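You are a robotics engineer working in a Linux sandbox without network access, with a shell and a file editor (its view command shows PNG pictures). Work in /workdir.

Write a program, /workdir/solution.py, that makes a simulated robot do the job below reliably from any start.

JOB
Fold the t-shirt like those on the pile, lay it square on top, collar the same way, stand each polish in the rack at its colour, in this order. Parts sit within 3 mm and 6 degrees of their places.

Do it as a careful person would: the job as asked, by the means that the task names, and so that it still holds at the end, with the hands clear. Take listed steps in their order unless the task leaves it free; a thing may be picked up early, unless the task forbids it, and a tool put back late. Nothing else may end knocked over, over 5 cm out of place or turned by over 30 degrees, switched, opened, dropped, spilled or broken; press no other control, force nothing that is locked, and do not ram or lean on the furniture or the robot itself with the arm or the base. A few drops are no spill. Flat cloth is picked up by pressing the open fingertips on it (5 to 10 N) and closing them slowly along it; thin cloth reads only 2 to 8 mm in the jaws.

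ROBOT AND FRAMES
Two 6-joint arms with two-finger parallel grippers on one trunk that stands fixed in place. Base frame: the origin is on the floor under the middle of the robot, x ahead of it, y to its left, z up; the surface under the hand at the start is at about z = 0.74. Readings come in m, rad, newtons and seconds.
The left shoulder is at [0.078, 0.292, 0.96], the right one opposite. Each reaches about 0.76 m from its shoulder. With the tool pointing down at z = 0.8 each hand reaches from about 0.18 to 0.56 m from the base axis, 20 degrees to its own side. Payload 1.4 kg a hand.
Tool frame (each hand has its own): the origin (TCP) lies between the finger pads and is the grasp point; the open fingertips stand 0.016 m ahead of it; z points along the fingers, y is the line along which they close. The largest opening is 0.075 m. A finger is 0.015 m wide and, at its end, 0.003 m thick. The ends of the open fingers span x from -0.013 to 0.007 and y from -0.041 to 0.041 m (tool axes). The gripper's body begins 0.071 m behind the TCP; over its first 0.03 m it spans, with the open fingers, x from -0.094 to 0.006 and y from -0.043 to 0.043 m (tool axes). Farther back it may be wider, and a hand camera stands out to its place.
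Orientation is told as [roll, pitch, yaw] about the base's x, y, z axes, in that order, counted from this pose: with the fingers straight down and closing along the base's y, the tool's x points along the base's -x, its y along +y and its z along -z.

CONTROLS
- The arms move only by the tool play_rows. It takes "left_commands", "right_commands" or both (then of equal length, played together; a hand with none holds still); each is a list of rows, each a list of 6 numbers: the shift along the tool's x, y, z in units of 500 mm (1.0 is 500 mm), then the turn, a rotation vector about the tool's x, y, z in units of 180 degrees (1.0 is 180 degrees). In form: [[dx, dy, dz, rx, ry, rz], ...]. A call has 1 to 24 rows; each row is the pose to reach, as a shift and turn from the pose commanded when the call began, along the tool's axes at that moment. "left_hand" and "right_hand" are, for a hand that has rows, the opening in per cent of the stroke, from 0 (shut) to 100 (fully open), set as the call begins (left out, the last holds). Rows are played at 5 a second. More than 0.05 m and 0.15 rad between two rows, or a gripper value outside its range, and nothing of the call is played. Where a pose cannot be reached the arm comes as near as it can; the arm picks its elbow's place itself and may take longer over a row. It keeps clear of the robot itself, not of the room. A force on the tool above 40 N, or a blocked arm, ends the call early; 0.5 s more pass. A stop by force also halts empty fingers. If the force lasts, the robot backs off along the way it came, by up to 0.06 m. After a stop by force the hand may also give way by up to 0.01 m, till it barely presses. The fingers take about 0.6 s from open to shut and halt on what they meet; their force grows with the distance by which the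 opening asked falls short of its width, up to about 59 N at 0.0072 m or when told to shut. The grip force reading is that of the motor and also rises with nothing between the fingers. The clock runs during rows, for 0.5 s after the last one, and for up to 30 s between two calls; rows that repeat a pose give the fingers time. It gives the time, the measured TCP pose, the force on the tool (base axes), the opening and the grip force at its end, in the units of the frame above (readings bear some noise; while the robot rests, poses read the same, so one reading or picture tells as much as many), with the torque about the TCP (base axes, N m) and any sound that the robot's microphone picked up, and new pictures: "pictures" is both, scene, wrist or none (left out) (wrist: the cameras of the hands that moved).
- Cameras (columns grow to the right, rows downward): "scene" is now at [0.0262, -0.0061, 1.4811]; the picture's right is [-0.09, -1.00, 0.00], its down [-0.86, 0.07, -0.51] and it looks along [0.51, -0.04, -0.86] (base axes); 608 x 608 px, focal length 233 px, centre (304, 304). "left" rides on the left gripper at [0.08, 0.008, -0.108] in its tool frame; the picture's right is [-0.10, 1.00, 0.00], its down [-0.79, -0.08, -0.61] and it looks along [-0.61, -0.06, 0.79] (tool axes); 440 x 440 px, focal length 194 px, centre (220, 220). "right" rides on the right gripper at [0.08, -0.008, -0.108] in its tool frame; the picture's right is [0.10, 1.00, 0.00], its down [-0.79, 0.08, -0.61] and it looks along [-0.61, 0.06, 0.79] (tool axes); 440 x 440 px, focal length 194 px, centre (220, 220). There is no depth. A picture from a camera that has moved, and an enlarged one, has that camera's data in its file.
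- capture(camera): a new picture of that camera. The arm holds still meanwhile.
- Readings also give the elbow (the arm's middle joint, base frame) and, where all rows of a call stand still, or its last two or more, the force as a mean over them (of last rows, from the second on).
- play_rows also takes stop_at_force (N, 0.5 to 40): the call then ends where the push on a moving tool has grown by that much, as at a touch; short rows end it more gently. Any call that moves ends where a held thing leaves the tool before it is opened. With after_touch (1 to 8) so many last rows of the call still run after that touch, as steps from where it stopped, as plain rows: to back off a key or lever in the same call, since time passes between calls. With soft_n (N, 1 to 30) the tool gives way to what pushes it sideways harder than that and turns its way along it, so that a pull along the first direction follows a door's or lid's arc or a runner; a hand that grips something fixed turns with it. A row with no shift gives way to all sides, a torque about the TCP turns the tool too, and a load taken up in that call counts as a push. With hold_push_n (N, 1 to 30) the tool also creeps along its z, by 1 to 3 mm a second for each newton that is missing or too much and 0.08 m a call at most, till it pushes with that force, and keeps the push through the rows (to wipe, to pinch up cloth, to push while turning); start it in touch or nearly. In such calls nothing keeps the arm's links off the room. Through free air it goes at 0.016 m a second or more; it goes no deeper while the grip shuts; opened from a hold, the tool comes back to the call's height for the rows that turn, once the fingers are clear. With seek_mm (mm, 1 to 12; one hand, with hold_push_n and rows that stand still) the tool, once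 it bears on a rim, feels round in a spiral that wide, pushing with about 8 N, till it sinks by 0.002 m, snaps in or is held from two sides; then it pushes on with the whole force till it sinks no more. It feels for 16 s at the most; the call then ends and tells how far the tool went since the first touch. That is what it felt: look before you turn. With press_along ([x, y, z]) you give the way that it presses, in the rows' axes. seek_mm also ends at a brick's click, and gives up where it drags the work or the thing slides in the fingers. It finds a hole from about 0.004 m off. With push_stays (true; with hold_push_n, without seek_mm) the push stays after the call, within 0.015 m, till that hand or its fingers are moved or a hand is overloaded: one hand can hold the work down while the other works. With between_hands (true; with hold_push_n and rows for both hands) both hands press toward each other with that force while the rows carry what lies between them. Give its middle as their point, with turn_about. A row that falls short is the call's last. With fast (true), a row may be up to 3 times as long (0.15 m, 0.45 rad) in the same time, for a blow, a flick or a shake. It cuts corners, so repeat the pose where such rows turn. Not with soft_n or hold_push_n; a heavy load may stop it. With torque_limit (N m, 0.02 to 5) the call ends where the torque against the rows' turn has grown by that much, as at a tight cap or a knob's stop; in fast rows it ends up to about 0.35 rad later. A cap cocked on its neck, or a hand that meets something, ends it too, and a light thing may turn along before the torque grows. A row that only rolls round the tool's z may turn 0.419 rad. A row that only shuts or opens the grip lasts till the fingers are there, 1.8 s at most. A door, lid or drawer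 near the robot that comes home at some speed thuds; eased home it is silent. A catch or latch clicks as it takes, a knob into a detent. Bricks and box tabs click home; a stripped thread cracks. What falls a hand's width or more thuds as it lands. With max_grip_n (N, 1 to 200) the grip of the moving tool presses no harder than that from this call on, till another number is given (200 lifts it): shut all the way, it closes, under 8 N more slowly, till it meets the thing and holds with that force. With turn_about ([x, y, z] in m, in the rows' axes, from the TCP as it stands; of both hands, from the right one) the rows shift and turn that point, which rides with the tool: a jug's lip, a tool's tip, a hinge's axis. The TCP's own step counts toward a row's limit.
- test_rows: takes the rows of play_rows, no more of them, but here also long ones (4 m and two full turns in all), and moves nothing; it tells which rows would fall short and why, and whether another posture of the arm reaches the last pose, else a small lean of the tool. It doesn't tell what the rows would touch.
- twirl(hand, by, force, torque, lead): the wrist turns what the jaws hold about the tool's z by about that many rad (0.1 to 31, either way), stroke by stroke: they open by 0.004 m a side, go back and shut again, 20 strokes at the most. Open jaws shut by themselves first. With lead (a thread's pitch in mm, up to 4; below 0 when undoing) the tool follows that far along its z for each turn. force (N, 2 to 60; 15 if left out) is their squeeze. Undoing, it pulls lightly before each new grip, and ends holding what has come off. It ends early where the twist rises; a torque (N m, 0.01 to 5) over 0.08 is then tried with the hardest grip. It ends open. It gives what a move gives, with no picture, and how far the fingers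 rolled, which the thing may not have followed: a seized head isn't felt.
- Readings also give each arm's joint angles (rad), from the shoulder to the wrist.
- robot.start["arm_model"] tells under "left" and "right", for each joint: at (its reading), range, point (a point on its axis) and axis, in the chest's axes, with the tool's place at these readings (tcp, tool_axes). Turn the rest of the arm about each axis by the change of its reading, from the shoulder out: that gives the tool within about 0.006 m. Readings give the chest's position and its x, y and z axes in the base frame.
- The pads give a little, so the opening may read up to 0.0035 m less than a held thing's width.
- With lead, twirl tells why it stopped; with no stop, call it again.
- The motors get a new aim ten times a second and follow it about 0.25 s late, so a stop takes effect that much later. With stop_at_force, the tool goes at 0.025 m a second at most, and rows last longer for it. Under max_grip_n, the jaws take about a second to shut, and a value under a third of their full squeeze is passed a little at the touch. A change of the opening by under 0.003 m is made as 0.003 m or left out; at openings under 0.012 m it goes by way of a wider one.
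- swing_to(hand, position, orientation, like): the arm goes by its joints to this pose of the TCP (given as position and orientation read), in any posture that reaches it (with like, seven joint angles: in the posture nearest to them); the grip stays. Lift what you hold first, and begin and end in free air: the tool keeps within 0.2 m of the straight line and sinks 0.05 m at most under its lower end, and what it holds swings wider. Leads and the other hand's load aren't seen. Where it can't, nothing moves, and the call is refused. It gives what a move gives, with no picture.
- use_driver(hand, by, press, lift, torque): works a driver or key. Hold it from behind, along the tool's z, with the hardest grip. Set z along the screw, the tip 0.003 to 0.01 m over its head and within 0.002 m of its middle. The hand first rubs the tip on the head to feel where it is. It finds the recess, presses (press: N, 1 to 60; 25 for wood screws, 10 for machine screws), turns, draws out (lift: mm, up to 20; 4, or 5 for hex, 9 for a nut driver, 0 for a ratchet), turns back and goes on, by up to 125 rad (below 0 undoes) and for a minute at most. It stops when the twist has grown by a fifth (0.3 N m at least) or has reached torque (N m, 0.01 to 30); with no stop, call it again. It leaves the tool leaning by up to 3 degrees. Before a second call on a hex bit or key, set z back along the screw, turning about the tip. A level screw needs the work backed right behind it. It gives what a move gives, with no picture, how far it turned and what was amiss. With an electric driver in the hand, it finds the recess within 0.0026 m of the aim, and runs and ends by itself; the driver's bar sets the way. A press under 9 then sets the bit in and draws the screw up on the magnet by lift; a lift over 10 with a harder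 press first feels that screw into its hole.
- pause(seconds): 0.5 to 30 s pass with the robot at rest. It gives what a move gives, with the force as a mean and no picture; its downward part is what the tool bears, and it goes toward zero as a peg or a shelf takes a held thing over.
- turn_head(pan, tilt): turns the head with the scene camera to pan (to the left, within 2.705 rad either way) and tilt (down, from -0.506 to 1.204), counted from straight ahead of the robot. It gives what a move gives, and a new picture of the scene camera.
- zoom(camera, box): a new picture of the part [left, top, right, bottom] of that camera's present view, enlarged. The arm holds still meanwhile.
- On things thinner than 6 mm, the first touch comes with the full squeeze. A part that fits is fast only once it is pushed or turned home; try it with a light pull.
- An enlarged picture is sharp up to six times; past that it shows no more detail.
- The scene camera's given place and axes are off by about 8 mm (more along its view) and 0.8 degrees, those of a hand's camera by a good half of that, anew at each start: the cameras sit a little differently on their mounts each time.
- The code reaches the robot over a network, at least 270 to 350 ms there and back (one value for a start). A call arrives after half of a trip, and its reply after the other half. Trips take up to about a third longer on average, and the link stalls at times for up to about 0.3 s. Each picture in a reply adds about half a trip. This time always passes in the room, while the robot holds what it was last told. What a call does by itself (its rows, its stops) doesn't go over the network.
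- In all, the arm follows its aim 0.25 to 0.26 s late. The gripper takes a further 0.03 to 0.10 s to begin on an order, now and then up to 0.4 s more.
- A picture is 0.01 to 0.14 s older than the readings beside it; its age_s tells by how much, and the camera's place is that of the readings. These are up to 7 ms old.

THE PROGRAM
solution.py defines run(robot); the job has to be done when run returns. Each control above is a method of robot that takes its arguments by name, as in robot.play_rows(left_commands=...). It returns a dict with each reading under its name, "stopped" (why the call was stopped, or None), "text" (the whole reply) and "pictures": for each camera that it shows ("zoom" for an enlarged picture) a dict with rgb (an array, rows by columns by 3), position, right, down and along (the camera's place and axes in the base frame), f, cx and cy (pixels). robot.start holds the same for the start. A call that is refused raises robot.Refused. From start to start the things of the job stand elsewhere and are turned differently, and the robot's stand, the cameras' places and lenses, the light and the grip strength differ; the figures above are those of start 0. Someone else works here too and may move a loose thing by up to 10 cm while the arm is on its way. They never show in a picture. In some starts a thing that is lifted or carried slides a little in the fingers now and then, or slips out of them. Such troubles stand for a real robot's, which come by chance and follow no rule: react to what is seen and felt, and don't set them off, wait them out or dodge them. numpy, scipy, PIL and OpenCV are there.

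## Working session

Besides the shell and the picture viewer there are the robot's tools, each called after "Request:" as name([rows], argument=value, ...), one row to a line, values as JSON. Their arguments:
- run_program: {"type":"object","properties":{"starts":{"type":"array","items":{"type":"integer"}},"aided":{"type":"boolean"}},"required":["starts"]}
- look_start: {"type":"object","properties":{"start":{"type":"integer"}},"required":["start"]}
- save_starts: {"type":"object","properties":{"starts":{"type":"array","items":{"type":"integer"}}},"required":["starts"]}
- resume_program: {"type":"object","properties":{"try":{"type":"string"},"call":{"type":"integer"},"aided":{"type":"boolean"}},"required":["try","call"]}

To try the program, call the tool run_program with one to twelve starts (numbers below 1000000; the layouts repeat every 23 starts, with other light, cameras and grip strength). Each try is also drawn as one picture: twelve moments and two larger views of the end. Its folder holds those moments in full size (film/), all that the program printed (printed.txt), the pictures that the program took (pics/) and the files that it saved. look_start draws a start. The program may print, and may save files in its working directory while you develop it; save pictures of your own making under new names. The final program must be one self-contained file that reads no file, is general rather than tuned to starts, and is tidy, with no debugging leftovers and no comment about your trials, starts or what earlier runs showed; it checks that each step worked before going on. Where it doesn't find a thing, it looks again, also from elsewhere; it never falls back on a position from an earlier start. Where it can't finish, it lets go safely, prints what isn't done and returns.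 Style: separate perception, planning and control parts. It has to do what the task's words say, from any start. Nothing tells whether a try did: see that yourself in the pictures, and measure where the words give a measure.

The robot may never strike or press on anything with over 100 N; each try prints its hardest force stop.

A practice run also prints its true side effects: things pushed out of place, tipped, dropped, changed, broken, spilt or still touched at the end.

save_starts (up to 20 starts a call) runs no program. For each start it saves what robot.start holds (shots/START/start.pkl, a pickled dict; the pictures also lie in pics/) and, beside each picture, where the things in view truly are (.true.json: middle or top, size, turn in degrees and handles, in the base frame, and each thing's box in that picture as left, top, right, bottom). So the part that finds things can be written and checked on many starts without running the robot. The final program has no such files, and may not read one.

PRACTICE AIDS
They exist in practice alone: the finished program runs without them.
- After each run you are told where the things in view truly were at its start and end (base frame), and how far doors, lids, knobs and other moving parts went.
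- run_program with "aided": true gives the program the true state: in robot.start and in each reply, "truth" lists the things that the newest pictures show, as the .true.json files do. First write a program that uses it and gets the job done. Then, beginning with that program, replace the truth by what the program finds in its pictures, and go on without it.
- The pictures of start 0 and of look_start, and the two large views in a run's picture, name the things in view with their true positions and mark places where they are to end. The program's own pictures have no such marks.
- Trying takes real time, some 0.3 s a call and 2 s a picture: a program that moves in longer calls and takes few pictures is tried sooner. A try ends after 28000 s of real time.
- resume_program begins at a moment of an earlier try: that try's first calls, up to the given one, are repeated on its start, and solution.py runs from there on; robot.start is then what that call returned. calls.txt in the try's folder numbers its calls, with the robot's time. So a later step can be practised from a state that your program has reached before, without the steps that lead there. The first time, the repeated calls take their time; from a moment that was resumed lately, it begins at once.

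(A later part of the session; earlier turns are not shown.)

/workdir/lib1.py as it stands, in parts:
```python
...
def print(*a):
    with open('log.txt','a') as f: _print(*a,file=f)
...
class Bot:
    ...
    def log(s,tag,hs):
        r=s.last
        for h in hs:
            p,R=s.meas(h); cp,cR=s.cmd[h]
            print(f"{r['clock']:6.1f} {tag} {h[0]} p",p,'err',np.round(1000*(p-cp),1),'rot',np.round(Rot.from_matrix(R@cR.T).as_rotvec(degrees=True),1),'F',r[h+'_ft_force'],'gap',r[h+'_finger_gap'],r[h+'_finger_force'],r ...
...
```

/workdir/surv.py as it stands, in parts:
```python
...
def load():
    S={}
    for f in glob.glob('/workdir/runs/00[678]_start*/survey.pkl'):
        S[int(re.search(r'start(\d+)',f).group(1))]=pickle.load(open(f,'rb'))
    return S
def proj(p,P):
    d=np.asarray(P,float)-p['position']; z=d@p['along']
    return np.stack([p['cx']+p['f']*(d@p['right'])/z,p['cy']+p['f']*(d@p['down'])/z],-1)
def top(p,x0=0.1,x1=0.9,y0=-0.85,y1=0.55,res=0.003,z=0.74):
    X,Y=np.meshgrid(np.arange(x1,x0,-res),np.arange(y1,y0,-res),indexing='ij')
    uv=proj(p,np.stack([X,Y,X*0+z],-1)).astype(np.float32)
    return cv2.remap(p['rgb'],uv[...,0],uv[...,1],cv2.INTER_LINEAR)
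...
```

```bash
cd /workdir; python3 - <<'E'
import re,glob,numpy as np
import cv2
first=[];sec=[]
for f in glob.glob('runs/019_*/log.txt')+glob.glob('runs/020_*/log.txt'):
    L=open(f).read().split('\n'); k=0; last=None
    for l in L:
        m=re.match(r'\s*([\d.]+) (\w+) ([lr]) p .*gap ([\d.]+) ([\d.]+)',l)
        if not m: continue
        if m[2]=='press': w=float(m[4]); t0=float(m[1])
        if m[2]=='pinch':
            k+=1; (first if k<=2 else sec).append((float(m[4])*1000,float(m[5]),w*1000,float(m[1])-t0))
im=np.full((620,1000,3),255,np.uint8)
for x in range(0,11): cv2.line(im,(50+x*90,0),(50+x*90,600),(220,220,220)); cv2.putText(im,str(x),(45+x*90,615),0,0.5,(0,0,0))
for A,kind in((first,0),(sec,1)):
    for g,F,w,t in A:
        col=(0,0,0) if kind==0 else (255,0,0) if w<40 else (0,160,0) if w<62 else (0,0,255)
        cv2.circle(im,(int(50+g*90),int(600-F*9)),5 if t>4 else 3,col,-1 if kind else 1)
cv2.imwrite('m.png',im)
print(np.round(sorted(first,key=lambda a:a[3]),1).tolist())
E
```

```text
[[1.9, 56.1, 50.2, 1.7], [1.8, 58.9, 50.1, 2.1], [1.9, 55.7, 50.2, 2.1], [3.0, 56.9, 50.2, 2.2], [2.9, 48.6, 49.9, 2.2], [3.0, 56.0, 50.2, 2.3], [3.4, 56.3, 50.2, 2.3], [2.8, 58.7, 50.1, 2.5], [2.0, 56.1, 50.0, 2.5], [1.9, 48.6, 49.9, 2.6], [1.9, 59.1, 50.2, 2.6], [2.4, 58.6, 50.0, 2.6], [3.0, 59.1, 50.0, 2.7], [2.7, 54.4, 50.0, 2.7], [2.6, 58.6, 50.0, 2.8], [1.8, 59.6, 50.1, 3.0], [2.9, 59.2, 50.2, 3.0], [2.7, 58.8, 50.1, 3.2], [1.9, 58.7, 50.1, 3.2], [2.7, 59.2, 50.1, 3.3], [2.6, 59.5, 50.0, 3.3], [3.0, 59.1, 50.1, 3.3], [2.9, 59.1, 50.1, 3.7], [4.3, 19.4, 49.9, 5.8], [2.0, 32.5, 49.9, 5.8], [3.5, 23.2, 49.9, 5.8], [3.5, 17.5, 49.9, 5.8], [4.1, 19.9, 49.9, 5.8], [3.5, 19.8, 49.9, 5.8], [3.6, 18.5, 49.8, 5.9], [3.6, 14.6, 49.9, 5.9], [4.0, 13.5, 49.8, 5.9], [4.0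, 17.5, 49.9, 5.9], [3.8, 13.6, 49.8, 5.9], [3.9, 19.8, 49.8, 5.9], [3.5, 16.0, 49.9, 5.9], [3.6, 19.0, 49.8, 5.9], [4.2, 18.6, 49.9, 5.9], [3.3, 18.6, 50.0, 5.9], [2.0, 31.9, 49.9, 5.9], [4.0, 16.9, 49.8, 5.9], [4.1, 21.4, 50.0, 5.9], [4.2, 20.9, 49.8, 5.9], [4.0, 13.4, 50.0, 5.9], [3.8, 19.2, 50.0, 6.0], [3.5, 16.5, 49.9, 6.0], [3.6, 16.6, 49.9, 6.0], [3.8, 20.1, 49.9, 6.1]]
```

View /workdir/m.png

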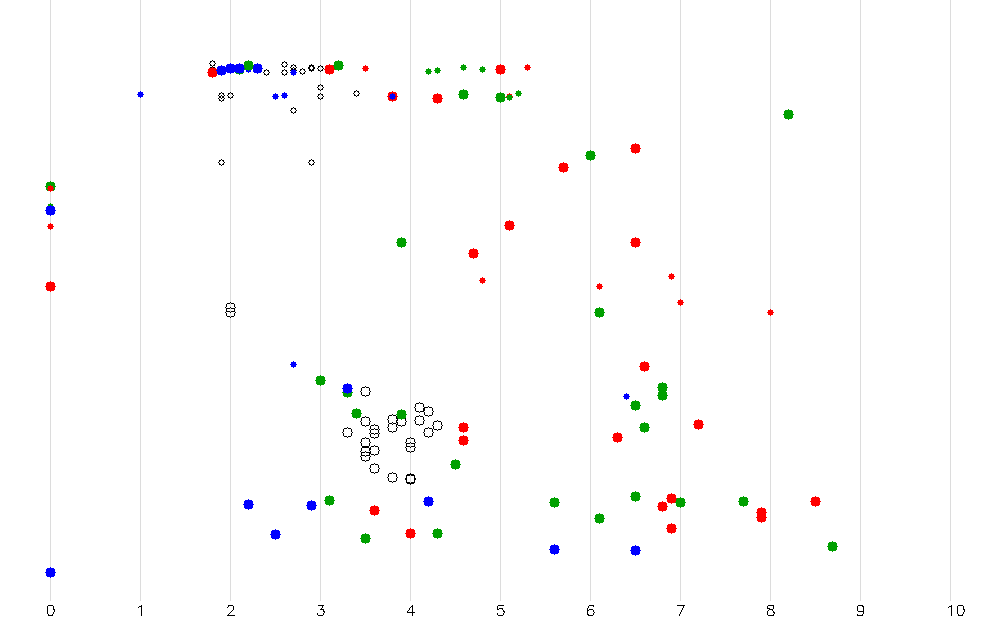

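```bash
cd /workdir; cat surv.py; python3 - <<'E'
import surv,cv2,numpy as np
S=surv.load()
for k in S[0]: print(k.keys(), {n:(p['rgb'].shape,p['f']) for n,p in k['pictures'].items()}, k.get('head pan, tilt'))
print(S[0][0]['truth'])
ims=[S[i][0]['pictures']['scene']['rgb'][...,::-1] for i in (0,8)]
cv2.imwrite('m.png',cv2.resize(np.hstack(ims),None,fx=1.4,fy=1.4,interpolation=cv2.INTER_CUBIC))
E
```

```text
import pickle,glob,numpy as np,cv2,re
from PIL import Image
def load():
    S={}
    for f in glob.glob('/workdir/runs/00[678]_start*/survey.pkl'):
        S[int(re.search(r'start(\d+)',f).group(1))]=pickle.load(open(f,'rb'))
    return S
def proj(p,P):
    d=np.asarray(P,float)-p['position']; z=d@p['along']
    return np.stack([p['cx']+p['f']*(d@p['right'])/z,p['cy']+p['f']*(d@p['down'])/z],-1)
def top(p,x0=0.1,x1=0.9,y0=-0.85,y1=0.55,res=0.003,z=0.74):
    X,Y=np.meshgrid(np.arange(x1,x0,-res),np.arange(y1,y0,-res),indexing='ij')
    uv=proj(p,np.stack([X,Y,X*0+z],-1)).astype(np.float32)
    return cv2.remap(p['rgb'],uv[...,0],uv[...,1],cv2.INTER_LINEAR)
if __name__=='__main__':
    S=load(); ims=[]
    for s in sorted(S):
        T=S[s][0]['truth']; sh=[t for t in T if t['name']=='green t-shirt'][0]
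        pl=[t for t in T if 'folded' in t['name']]
        im=top(S[s][0]['pictures']['scene'],res=0.0035); cv2.putText(im,str(s),(5,20),0,0.6,(255,0,0),2); ims.append(im)
    ims.append(ims[0]*0)
    Image.fromarray(np.vstack([np.hstack(ims[i*4:i*4+4]) for i in range(6)])).save('m.png')
dict_keys(['stopped', 'text', 'clock', 'left_position', 'left_orientation', 'left_ft_force', 'left_wrist_torque', 'left_finger_gap', 'left_finger_force', 'left_joint angles', 'left_elbow', 'right_position', 'right_orientation', 'right_ft_force', 'right_wrist_torque', 'right_finger_gap', 'right_finger_force', 'right_joint angles', 'right_elbow', 'chest position', 'chest axes', 'head pan, tilt', 'truth', 'pictures']) {'scene': ((608, 608, 3), 232.7)} [-0.15, 1.049]
dict_keys(['stopped', 'text', '2.71 times; it has an f, cx and cy of its own', 'truth', 'pictures']) {'zoom': ((608, 608, 3), 631.6)} None
dict_keys(['stopped', 'text', '4.64 times; it has an f, cx and cy of its own', 'truth', 'pictures']) {'zoom': ((608, 608, 3), 1080.0)} None
dict_keys(['stopped', 'text', '3.95 times; it has an f, cx and cy of its own', 'truth', 'pictures']) {'zoom': ((608, 608, 3), 918.7)} None
[{'name': 'green t-shirt', 'centre': [0.524, -0.14, 0.742], 'corners': [[0.264, -0.322, 0.743], [0.651, -0.415, 0.743], [0.651, 0.134, 0.743], [0.264, 0.042, 0.742]], 'top_z': 0.747, 'own_corners': [[0.264, 0.042, 0.742], [0.264, -0.322, 0.743], [0.651, -0.415, 0.743], [0.651, 0.134, 0.743]], 'lies_open': 1.0, 'neck': [0.748, -0.14, 0.742]}, {'name': 'party rack', 'centre': [0.665, 0.279, 0.75], 'size': [0.15, 0.11, 0.02], 'yaw': -38.0, 'tilt': 0, 'foot_top_z': [0.74, 0.76]}, {'name': 'party polish', 'centre': [0.597, 0.154, 0.766], 'size': [0.024, 0.024, 0.052], 'yaw': -81.0, 'tilt': 0, 'foot_top_z': [0.74, 0.792]}, {'name':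 'party polish', 'centre': [0.514, 0.343, 0.766], 'size': [0.024, 0.024, 0.052], 'yaw': 145.0, 'tilt': 0, 'foot_top_z': [0.74, 0.792]}, {'name': 'party polish', 'centre': [0.514, 0.15, 0.766], 'size': [0.024, 0.024, 0.052], 'yaw': -52.0, 'tilt': 0, 'foot_top_z': [0.74, 0.792]}, {'name': 'party polish', 'centre': [0.415, 0.123, 0.766], 'size': [0.024, 0.024, 0.052], 'yaw': -143.0, 'tilt': 0, 'foot_top_z': [0.74, 0.792]}, {'name': 'party polish', 'centre': [0.452, 0.228, 0.766], 'size': [0.024, 0.024, 0.052], 'yaw': 179.0, 'tilt': 0, 'foot_top_z': [0.74, 0.792]}, {'name': 'folded green t-shirt', 'centre': [0.472, -0.57, 0.771], 'size': [0.215, 0.244, 0.021], 'yaw': -85.0, 'tilt': 0, 'foot_top_z': [0.761, 0.781]}, {'name': 'folded green t-shirt', 'centre': [0.473, -0.563, 0.75], 'size': [0.215, 0.244, 0.021], 'yaw': -87.0, 'tilt': 0, 'foot_top_z': [0.738, 0.762]}]
```

View /workdir/m.png

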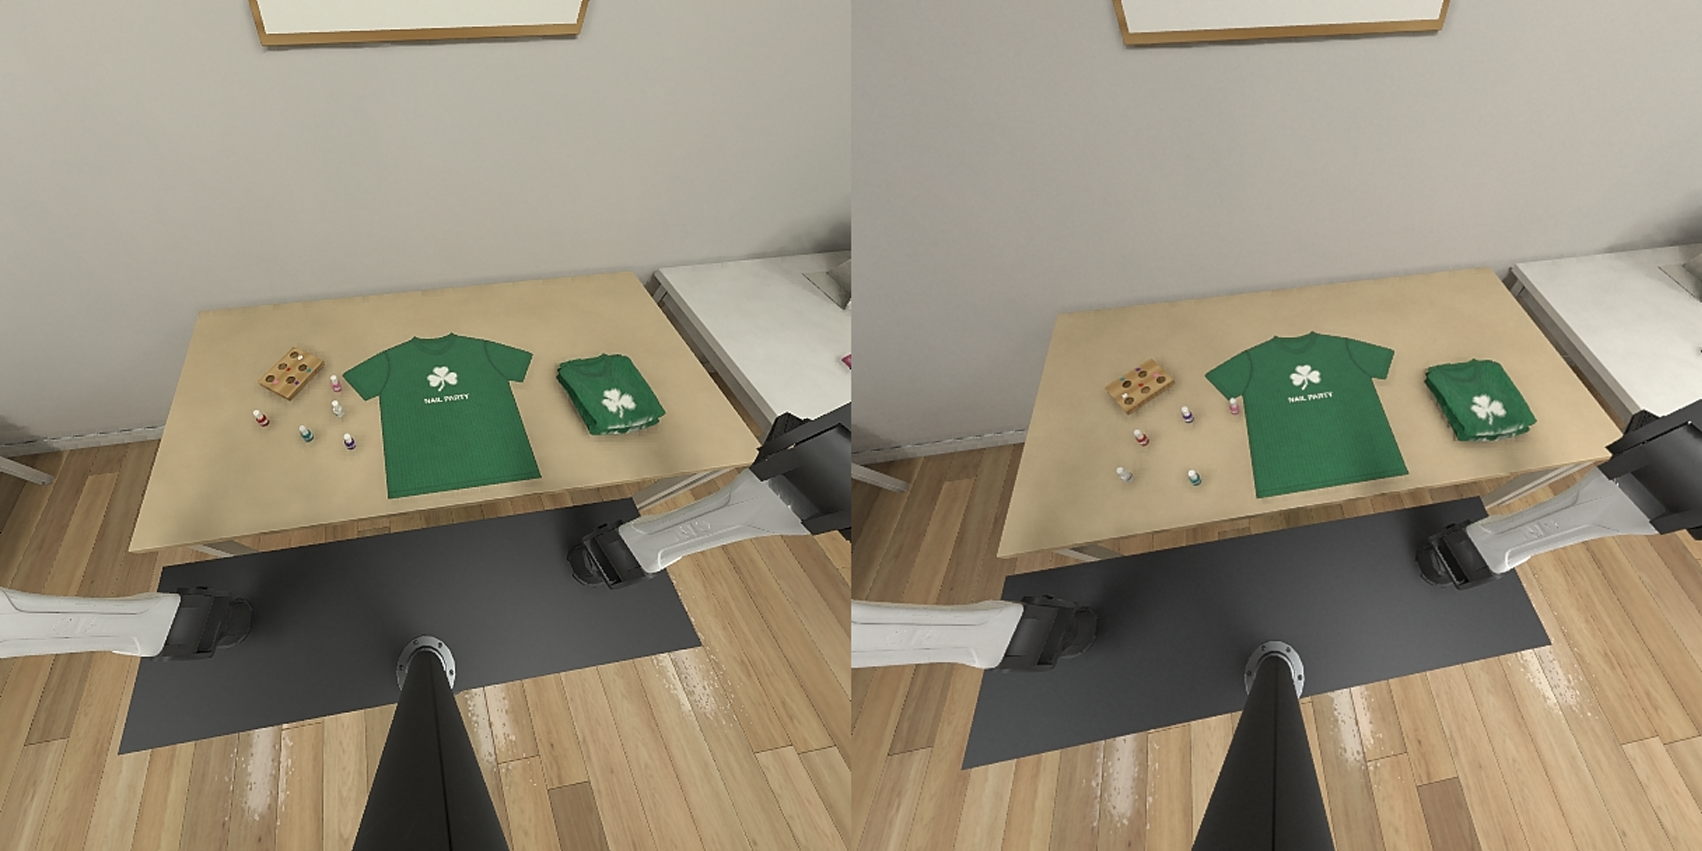

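```bash
cd /workdir; cat > cal.py <<'E'
import surv,cv2,numpy as np
from scipy.spatial.transform import Rotation as Rot
from scipy import ndimage as ndi, optimize as opt
np.set_printoptions(precision=4,suppress=True,linewidth=200)
S=surv.load()
def fix(p,e):
    R=Rot.from_rotvec(e[3:]).as_matrix(); q=dict(p); q['position']=np.array(p['position'])+e[:3]
    for k in('right','down','along'): q[k]=R@np.array(p[k])
    return q
def back(p,uv,z):
    d=(uv[...,:1]-p['cx'])/p['f']*np.array(p['right'])+(uv[...,1:]-p['cy'])/p['f']*np.array(p['down'])+np.array(p['along'])
    return np.array(p['position'])+d*((z-p['position'][2])/d[...,2:])
def edges(p,poly,z,img,reach=0.03,gapn=0.012):
    out=[]; t=np.arange(-reach,reach,0.0005)
    for i,(a,b) in enumerate(zip(poly,np.roll(poly,-1,0))):
        L=np.linalg.norm(b-a); d=(b-a)/L; n=np.array([d[1],-d[0]])
        s=np.arange(gapn,L-gapn,0.006)
        if not len(s): continue
        P=a+s[:,None,None]*d+t[None,:,None]*n; uv=surv.proj(p,np.concatenate([P,P[...,:1]*0+z],-1))
        v=ndi.map_coordinates(img,[uv[...,1]-0.5,uv[...,0]-0.5],order=1,mode='nearest')
        g=ndi.gaussian_filter1d(v,3,1,order=1); k=g.argmax(1)
        for j,kk in enumerate(k):
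            if 6<kk<len(t)-7 and g[j,kk]>0.02: out.append((i,*uv[j,kk]))
    return np.array(out)
p=S[0][0]['pictures']['scene']
cv2.imwrite('m0.png',surv.top(p,-0.3,0.3,-0.6,0.6,0.001,0.865)[...,::-1])
rect=lambda r:np.array([[r[0],r[2]],[r[1],r[2]],[r[1],r[3]],[r[0],r[3]]])
half=[(0,0.182),(0.292,0.182),(0.283,0.222),(0.387,0.275),(0.472,0.1075),(0.5,0.058),(0.484,0)]
OUT=np.array([(a,-b) for a,b in half]+half[-2::-1])
def gness(im):
    f=im.astype(float); return -(f[...,1]-f[...,0])/60
D={}
for s in sorted(S):
    p=S[s][0]['pictures']['scene']; g=p['rgb'].astype(float).mean(-1)/60
    t=S[s][0]['truth'][0]; o=np.array([t['own_corners'][0][0],t['centre'][1]])
    D[s]=(p,edges(p,rect([-0.155,0.155,-0.42,0.42]),0.865,g,0.04),edges(p,OUT+o,0.743,gness(p['rgb'])),o)
def dist(p,E,poly,z):
    P=back(p,E[:,1:],z)[:,:2]; i=E[:,0].astype(int); a=poly[i]; d=np.roll(poly,-1,0)[i]-a; d/=np.linalg.norm(d,axis=1)[:,None]
    return (P-a)[:,0]*d[:,1]-(P-a)[:,1]*d[:,0]
def res(x):
    r=[]
    for s,(p,E,F,o) in D.items():
        e=x[6+6*s:12+6*s]; q=fix(p,e); k=np.isin(F[:,0],(0,2,9,11,12))
        r+=[dist(q,E,rect(x[:4]),x[4])/0.001,(dist(q,F[k],OUT+o,0.743)-x[5])/0.001,e[:3]/0.008,e[3:]/0.012]
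    return np.concatenate(r)
x=np.r_[-0.155,0.155,-0.42,0.42,0.865,0,np.zeros(6*23)]
for fs in(10,3,1):
    x=opt.least_squares(res,x,loss='cauchy',f_scale=fs,x_scale=0.01,max_nfev=12).x; print(x[:6])
E=x[6:].reshape(-1,6); print(E.mean(0),E.std(0)); print(np.median(abs(res(x))))
import pickle; pickle.dump((x,),open('cal.pkl','wb'))
for s,(p,E_,F,o) in D.items():
    e=np.zeros(6)
    for fs in (10,3,1): e=opt.least_squares(lambda e:np.r_[dist(fix(p,e),E_,rect(x[:4]),x[4])/0.001,e[:3]/0.008,e[3:]/0.012],e,loss='cauchy',f_scale=fs,x_scale=0.01).x
    P=np.array([[0.5,-0.14,0.74],[0.45,-0.55,0.74],[0.65,0.28,0.74]]); uv=surv.proj(fix(p,E[s]),P)
    print(s,len(E_),np.round(1000*(back(fix(p,e),uv,0.74)-P)[:,:2].ravel(),1),np.round(1000*(back(p,uv,0.74)-P)[:,:2].ravel()))
E
time python3 cal.py
```

```text
[ 0.0506 -0.0037  0.0634 -0.0997  1.5773 -0.0026]
[ 0.0346  0.0047  0.0228 -0.0574  1.5254 -0.0023]
[ 0.0171  0.0182 -0.0182 -0.0152  1.467  -0.0016]
[-0.0072 -0.006  -0.011   0.0021 -0.0151 -0.0017] [0.0001 0.0001 0.0002 0.0112 0.0105 0.0062]
0.09235985291573996
0 234 [-18.   -8.3 -18.4  -6.9 -21.1 -15.7] [-4. -4. -5. -9. -5. -5.]
1 268 [-13.2   2.   -9.9   4.1 -19.   -1.9] [ 1.  6.  4.  2. -3.  9.]
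2 250 [-15.2  -6.1 -13.2  -5.6 -20.3 -12.3] [-1. -2.  0. -8. -4. -2.]
3 255 [-22.2   5.  -20.6  10.9 -27.   -1.6] [ -8.   9.  -7.   9. -11.   9.]
4 254 [-16.5   5.3 -17.4  11.1 -17.4   0.6] [-2.  9. -4.  9. -1. 11.]
5 260 [  1.5 -21.2   3.6 -29.8  -2.7 -24.4] [ 16. -18.  17. -32.  14. -14.]
6 258 [-44.8   8.4 -46.3  21.4 -49.   -5. ] [-31.  13. -33.  20. -33.   6.]
7 269 [-21.7   3.  -18.1   7.2 -29.   -3.5] [ -8.   7.  -5.   5. -13.   7.]
8 244 [-21.9   7.9 -12.6  11.4 -35.5   2.5] [ -8.  12.   1.  10. -19.  13.]
9 255 [-25.4 -14.1 -22.1 -14.8 -34.5 -24.9] [-11. -10.  -9. -17. -18. -15.]
10 252 [-15.2  -1.9 -14.3   0.6 -18.7  -7.4] [-1.  2. -1. -1. -3.  3.]
11 264 [-19.4 -12.1 -11.7 -15.5 -32.5 -20.3] [ -5.  -8.   2. -18. -16. -10.]
12 262 [ -9.9   2.3 -11.7   6.1  -9.1  -0.8] [ 4.  6.  2.  4.  7. 10.]
13 265 [-22.9  10.9 -21.8  19.1 -26.5   5.2] [ -9.  15.  -8.  17. -10.  16.]
14 267 [ -4.1 -10.8   3.4 -17.  -14.5 -13.7] [ 10.  -7.  17. -19.   2.  -3.]
15 271 [-10.4  13.   -7.8  18.5 -13.7  12.1] [ 4. 18.  6. 17.  3. 23.]
16 265 [13.3 15.5 10.2 18.7 20.6 23.1] [28. 20. 24. 17. 38. 34.]
17 280 [-16.4  13.7 -16.8  21.9 -17.2  10.8] [-2. 18. -3. 20. -1. 22.]
18 263 [ -6.4  -9.5  -4.6 -12.  -10.5 -13.3] [  8.  -5.   9. -14.   6.  -3.]
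19 251 [-14.8   4.4 -15.6   9.7 -15.6   0.1] [-0.  9. -2.  8.  1. 11.]
20 265 [-6.1 -5.7 -5.1 -6.7 -8.8 -8.7] [ 9. -1.  9. -9.  8.  2.]
21 277 [-21.4   5.1 -19.   10.5 -26.9  -0.9] [ -7.  10.  -5.   9. -11.  10.]
22 265 [-18.7   0.4 -12.4   1.9 -28.8  -5.5] [ -5.   5.   1.   0. -13.   5.]
real	0m20.447s
user	0m25.260s
sys	0m0.432s
```

View /workdir/m0.png

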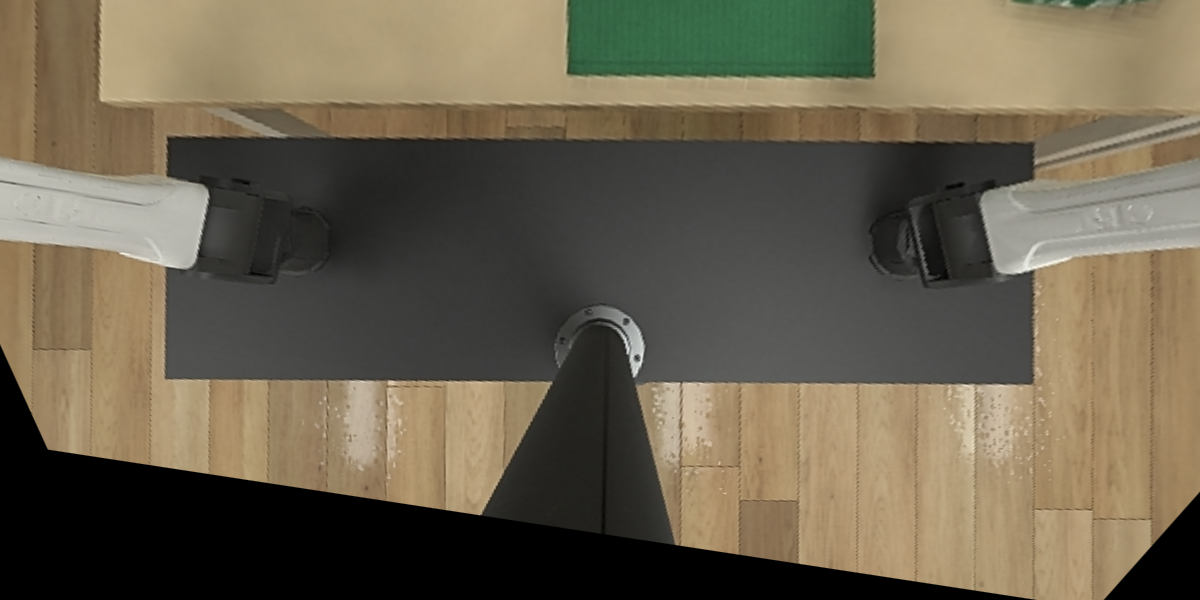

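```bash
cd /workdir; sed -i 's/-0.155,0.155,-0.42,0.42/-0.08,0.16,-0.433,0.433/g; s/return (P-a)\[:,0\]\*d\[:,1\]-(P-a)\[:,1\]\*d\[:,0\]/return ((P-a)[:,0]*d[:,1]-(P-a)[:,1]*d[:,0])*0.65\/(p["position"][2]-z)/' cal.py; time python3 cal.py
```

```text
[-0.0803  0.1621 -0.4315  0.4328  0.8622  0.0006]
[-0.1016  0.1521 -0.4473  0.4603  0.8577  0.0063]
[-0.0823  0.159  -0.431   0.4332  0.8647  0.0007]
[-0.0061 -0.0003  0.0031 -0.0014 -0.0056 -0.0027] [0.0067 0.0055 0.0063 0.0096 0.0069 0.0054]
0.2826528407047731
0 332 [-0.5  0.4 -0.1  0.3 -1.1 -0.1] [-2. -5. -5. -4. -1. -7.]
1 332 [-1.6  0.5 -1.1  0.9 -2.8 -1. ] [ 2.  6.  5.  5. -3.  4.]
2 321 [ 1.2 -0.3  0.8 -0.4  2.1  0.7] [-3. -3. -1.  0. -6. -8.]
3 330 [-0.1 -0.1 -0.3  0.3  0.  -0.1] [ -9.   8.  -8.  15. -14.  -0.]
4 329 [-0.9 -0.2 -1.1  0.6 -1.  -0.7] [ -8.   4. -10.  20.  -9.  -4.]
5 328 [-1.6  0.2 -1.3  0.9 -2.6 -1.2] [ 13. -19.  14. -22.   9. -23.]
6 309 [-0.9  0.1 -0.8  0.6 -1.3 -0.6] [-25.  10. -32.  21. -18.   8.]
7 340 [-1.6  0.5 -1.   0.8 -3.  -1. ] [ -8.   7.  -5.  10. -12.   3.]
8 338 [-0.5 -0.4 -0.9  0.5 -0.1 -0.6] [ -4.  11.   2.   9. -10.  13.]
9 326 [-0.2 -0.1 -0.4  0.5 -0.  -0.2] [-10. -10.  -8. -11. -17. -18.]
10 325 [-0.2  0.4  0.1  0.5 -0.8  0. ] [-1.  3. -0.  6. -4. -2.]
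11 323 [-1.6  0.4 -1.1  0.7 -2.9 -1. ] [ -1.  -7.   5. -15.  -8.  -4.]
12 326 [-1.   0.1 -0.9  0.8 -1.5 -0.7] [-0.  4. -1. 13. -1. -2.]
13 336 [-1.1  0.7 -0.5  0.9 -2.4 -0.4] [-10.  15.  -9.  26. -12.   9.]
14 327 [-0.8  0.6 -0.2  0.3 -2.1 -0.3] [ 12.  -7.  17. -14.   6.  -4.]
15 333 [-0.6  0.3 -0.2  0.1 -1.4 -0.4] [-1. 16.  4. 25. -8.  9.]
16 331 [-1.   0.3 -0.7  0.6 -1.8 -0.6] [20. 17. 20. 27. 21. 15.]
17 334 [-0.7  0.3 -0.3  0.1 -1.4 -0.4] [-2. 18. -1. 24. -5. 15.]
18 323 [-0.4  0.  -0.3  0.1 -0.8 -0.4] [ 6. -6.  8. -6.  4. -9.]
19 323 [ 0.9 -0.1  0.7 -0.2  1.5  0.6] [-1.  8. -3. 15.  1.  6.]
20 325 [ 0.5 -0.3  0.2 -0.2  1.2  0.4] [ 9. -2.  8. -4. 10. -0.]
21 337 [-0.6  0.3 -0.3  0.4 -1.3 -0.3] [-5.  9. -3. 11. -7.  8.]
22 336 [-0.4  0.3 -0.2  0.4 -0.7 -0.1] [-3.  4.  1.  5. -8.  4.]
real	0m22.639s
user	0m28.353s
sys	0m0.361s
```

```bash
cd /workdir; cat > sv2.py <<'E'
import surv,cv2,numpy as np,pickle
from scipy.spatial.transform import Rotation as Rot
S=surv.load(); E=pickle.load(open('/workdir/cal.pkl','rb'))[0][6:].reshape(-1,6)
def fix(p,e):
    R=Rot.from_rotvec(e[3:]).as_matrix(); q=dict(p); q['position']=np.array(p['position'])+e[:3]
    for k in('right','down','along'): q[k]=R@np.array(p[k])
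    return q
def pic(s,i): return fix(next(iter(S[s][i]['pictures'].values())),E[s])
def unit(a): return np.array([np.cos(np.radians(a)),np.sin(np.radians(a))])
def local(p,c,a,z,hs=0.16,ho=0.16,res=0.001):
    s,o=np.meshgrid(np.arange(hs,-hs,-res),np.arange(ho,-ho,-res),indexing='ij')
    P=np.array(c[:2])+s[...,None]*unit(a)+o[...,None]*unit(a+90)
    uv=(surv.proj(p,np.concatenate([P,P[...,:1]*0+z],-1))-0.5).astype(np.float32)
    return cv2.remap(p['rgb'],uv[...,0],uv[...,1],cv2.INTER_LINEAR)
def sheet(ims,cols,name='m.png',sc=1):
    ims=list(ims)
    while len(ims)%cols: ims.append(ims[0]*0)
    m=np.vstack([np.hstack(ims[i:i+cols]) for i in range(0,len(ims),cols)])
    cv2.imwrite('/workdir/'+name,cv2.resize(m,None,fx=sc,fy=sc,interpolation=cv2.INTER_AREA)[...,::-1])
E
python3 - <<'E'
from sv2 import *
print([(k,S[0][1]['pictures']['zoom'][k],S[0][0]['pictures']['scene'][k]) for k in('position','along','cx','cy')])
ims=[]
for s in range(23):
    T=sorted([t for t in S[s][0]['truth'] if 'folded' in t['name']],key=lambda t:t['centre'][2]); t=T[-1]
    d=np.array(T[0]['centre'][:2])-t['centre'][:2]; a=t['yaw']+90
    print(s,t['centre'],a,np.round([d@unit(a),d@unit(a+90)],3),T[0]['yaw']-t['yaw'],t['size'],len(T))
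    best=min(range(1,4),key=lambda i:np.linalg.norm(surv.proj(pic(s,i),t['centre'])-304))
    im=local(pic(s,best),t['centre'],a,0.779); cv2.rectangle(im,(160-107,160-122),(160+107,160+122),(255,0,0),1); cv2.putText(im,str(s),(3,16),0,0.55,(255,0,0),2); ims.append(im)
sheet(ims[:15],5)
E
```

```text
[('position', array([ 0.0249, -0.0107,  1.4803]), array([ 0.0249, -0.0107,  1.4803])), ('along', array([ 0.4924, -0.0749, -0.8671]), array([ 0.4924, -0.0749, -0.8671])), ('cx', 259.2, 304.0), ('cy', 320.3, 304.0)]
0 [0.472, -0.57, 0.771] 5.0 [0.002 0.007] -2.0 [0.215, 0.244, 0.021] 2
1 [0.425, -0.569, 0.771] -12.0 [-0.002 -0.   ] -3.0 [0.215, 0.244, 0.021] 2
2 [0.417, -0.561, 0.771] -3.0 [-0.003 -0.   ] -3.0 [0.215, 0.244, 0.021] 2
3 [0.44, -0.597, 0.771] -6.0 [-0.002 -0.002] -3.0 [0.215, 0.244, 0.021] 2
4 [0.432, -0.616, 0.771] -15.0 [-0.002  0.001] -2.0 [0.215, 0.244, 0.021] 2
5 [0.455, -0.578, 0.771] -29.0 [-0.004  0.008] -3.0 [0.215, 0.244, 0.021] 2
6 [0.4, -0.562, 0.771] -18.0 [-0.002  0.003] -2.0 [0.215, 0.244, 0.021] 2
7 [0.406, -0.563, 0.771] 23.0 [-0.     0.004] -3.0 [0.215, 0.244, 0.021] 2
8 [0.437, -0.62, 0.771] 2.0 [-0.003  0.005] -3.0 [0.215, 0.244, 0.021] 2Traceback (most recent call last):
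  File "<stdin>", line 5, in <module>
IndexError: list index out of range
```

View /workdir/m.png

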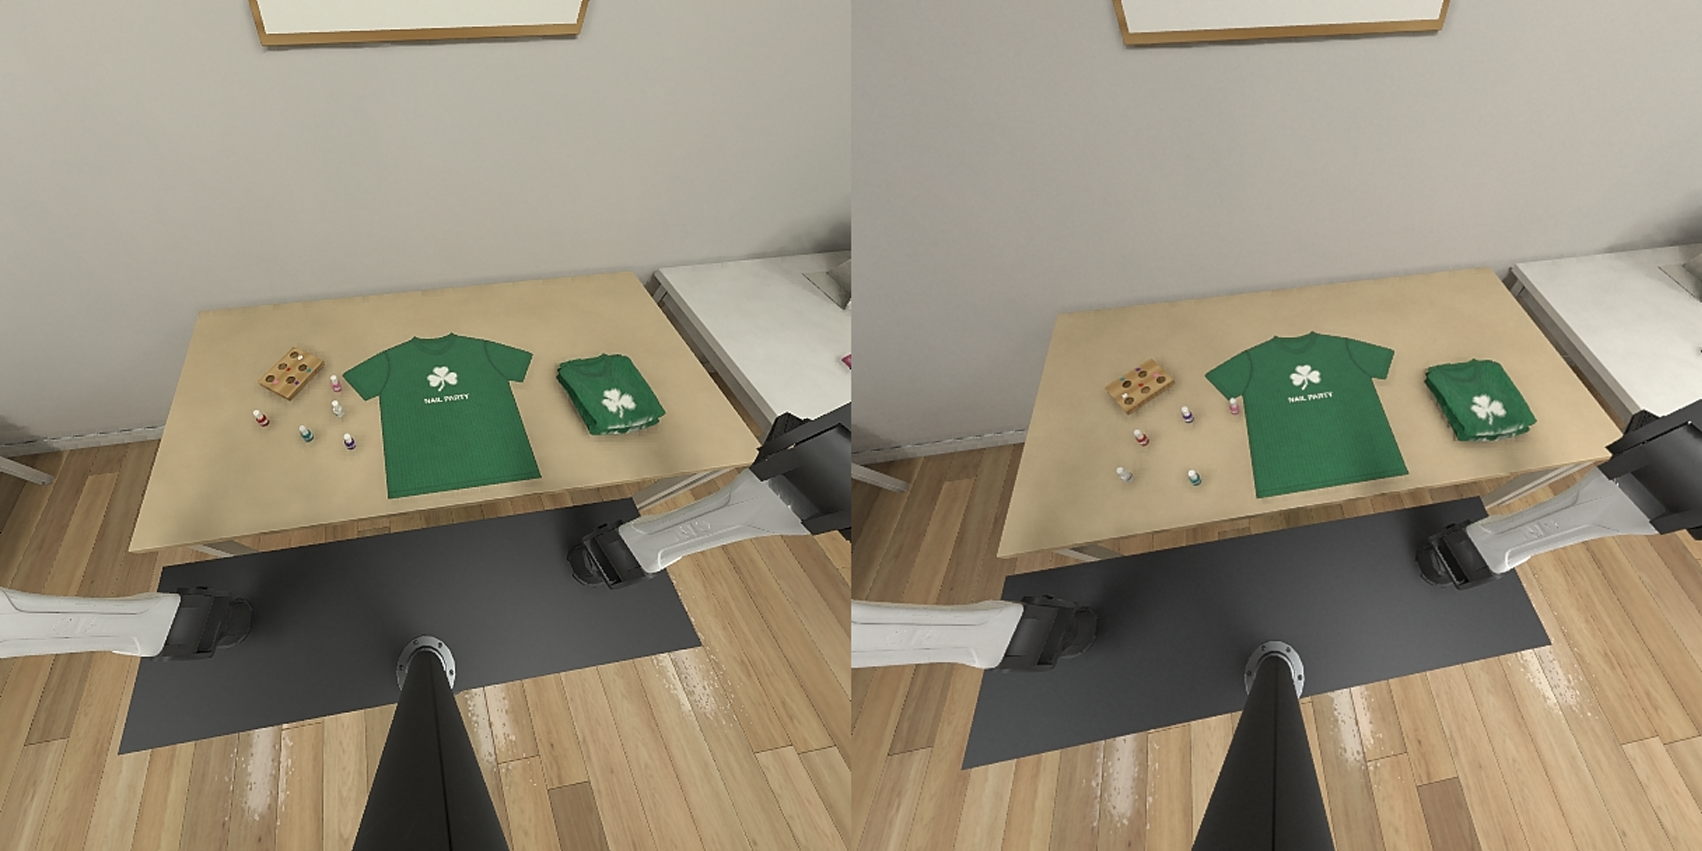

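```bash
cd /workdir; cat >> sv2.py <<'E'
def things(s,name):
    out={}
    for r in S[s]:
        for t in r['truth']:
            if name in t['name']: out[tuple(t['centre'])]=t
    return sorted(out.values(),key=lambda t:t['centre'][2])
E
python3 - <<'E'
from sv2 import *
ims=[]
for s in range(23):
    T=things(s,'folded')
    if not T: print(s,'none',[t['name'] for r in S[s] for t in r['truth']]); continue
    t=T[-1]
    d=np.array(T[0]['centre'][:2])-t['centre'][:2]; a=t['yaw']+90
    print(s,t['centre'],a,np.round([d@unit(a),d@unit(a+90)],3),T[0]['yaw']-t['yaw'],t['size'],len(T))
    best=min(range(1,4),key=lambda i:np.linalg.norm(surv.proj(pic(s,i),t['centre'])-304))
    im=local(pic(s,best),t['centre'],a,0.779); cv2.rectangle(im,(160-107,160-122),(160+107,160+122),(255,0,0),1); cv2.putText(im,str(s),(3,16),0,0.55,(255,0,0),2); ims.append(im)
sheet(ims[:15],5)
E
```

```text
0 [0.472, -0.57, 0.771] 5.0 [0.002 0.007] -2.0 [0.215, 0.244, 0.021] 2
1 [0.425, -0.569, 0.771] -12.0 [-0.002 -0.   ] -3.0 [0.215, 0.244, 0.021] 2
2 [0.417, -0.561, 0.771] -3.0 [-0.003 -0.   ] -3.0 [0.215, 0.244, 0.021] 2
3 [0.44, -0.597, 0.771] -6.0 [-0.002 -0.002] -3.0 [0.215, 0.244, 0.021] 2
4 [0.432, -0.616, 0.771] -15.0 [-0.002  0.001] -2.0 [0.215, 0.244, 0.021] 2
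5 [0.455, -0.578, 0.771] -29.0 [-0.004  0.008] -3.0 [0.215, 0.244, 0.021] 2
6 [0.4, -0.562, 0.771] -18.0 [-0.002  0.003] -2.0 [0.215, 0.244, 0.021] 2
7 [0.406, -0.563, 0.771] 23.0 [-0.     0.004] -3.0 [0.215, 0.244, 0.021] 2
8 [0.437, -0.62, 0.771] 2.0 [-0.003  0.005] -3.0 [0.215, 0.244, 0.021] 2
9 none ['green t-shirt', 'party rack', 'party polish', 'party polish', 'party polish', 'party polish', 'party polish', 'green t-shirt', 'party rack', 'party polish', 'party polish', 'party polish', 'party polish', 'party polish', 'green t-shirt', 'party rack', 'party polish', 'party polish', 'party polish', 'party polish', 'party polish', 'green t-shirt', 'party rack', 'party polish', 'party polish', 'party polish', 'party polish', 'party polish']
10 [0.446, -0.491, 0.771] 8.0 [0.002 0.009] -3.0 [0.215, 0.244, 0.021] 2
11 [0.482, -0.574, 0.771] 31.0 [-0.003  0.004] -3.0 [0.215, 0.244, 0.021] 2
12 [0.402, -0.561, 0.771] 2.0 [-0.003  0.005] -2.0 [0.215, 0.244, 0.021] 2
13 [0.434, -0.488, 0.771] 4.0 [-0.001  0.005] -3.0 [0.215, 0.244, 0.021] 2
14 none ['green t-shirt', 'party rack', 'party polish', 'party polish', 'party polish', 'party polish', 'party polish', 'green t-shirt', 'party rack', 'party polish', 'party polish', 'party polish', 'party polish', 'party polish', 'green t-shirt', 'party rack', 'party polish', 'party polish', 'party polish', 'party polish', 'party polish', 'green t-shirt', 'party rack', 'party polish', 'party polish', 'party polish', 'party polish', 'party polish']
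15 [0.41, -0.541, 0.771] -13.0 [-0.002 -0.   ] -3.0 [0.215, 0.244, 0.021] 2
16 [0.393, -0.53, 0.771] -12.0 [-0.002 -0.001] -3.0 [0.215, 0.244, 0.021] 2
17 [0.48, -0.57, 0.771] 2.0 [-0.002  0.004] -2.0 [0.215, 0.244, 0.021] 2
18 [0.418, -0.542, 0.771] 4.0 [0.    0.006] -3.0 [0.215, 0.244, 0.021] 2
19 [0.445, -0.546, 0.771] 10.0 [0.002 0.01 ] -3.0 [0.215, 0.244, 0.021] 2
20 [0.397, -0.537, 0.771] 4.0 [0.001 0.006] -2.0 [0.215, 0.244, 0.021] 2
21 [0.352, -0.504, 0.771] -1.0 [-0.003  0.002] -3.0 [0.215, 0.244, 0.021] 2
22 [0.444, -0.556, 0.771] -4.0 [-0.002 -0.   ] -2.0 [0.215, 0.244, 0.021] 2
```

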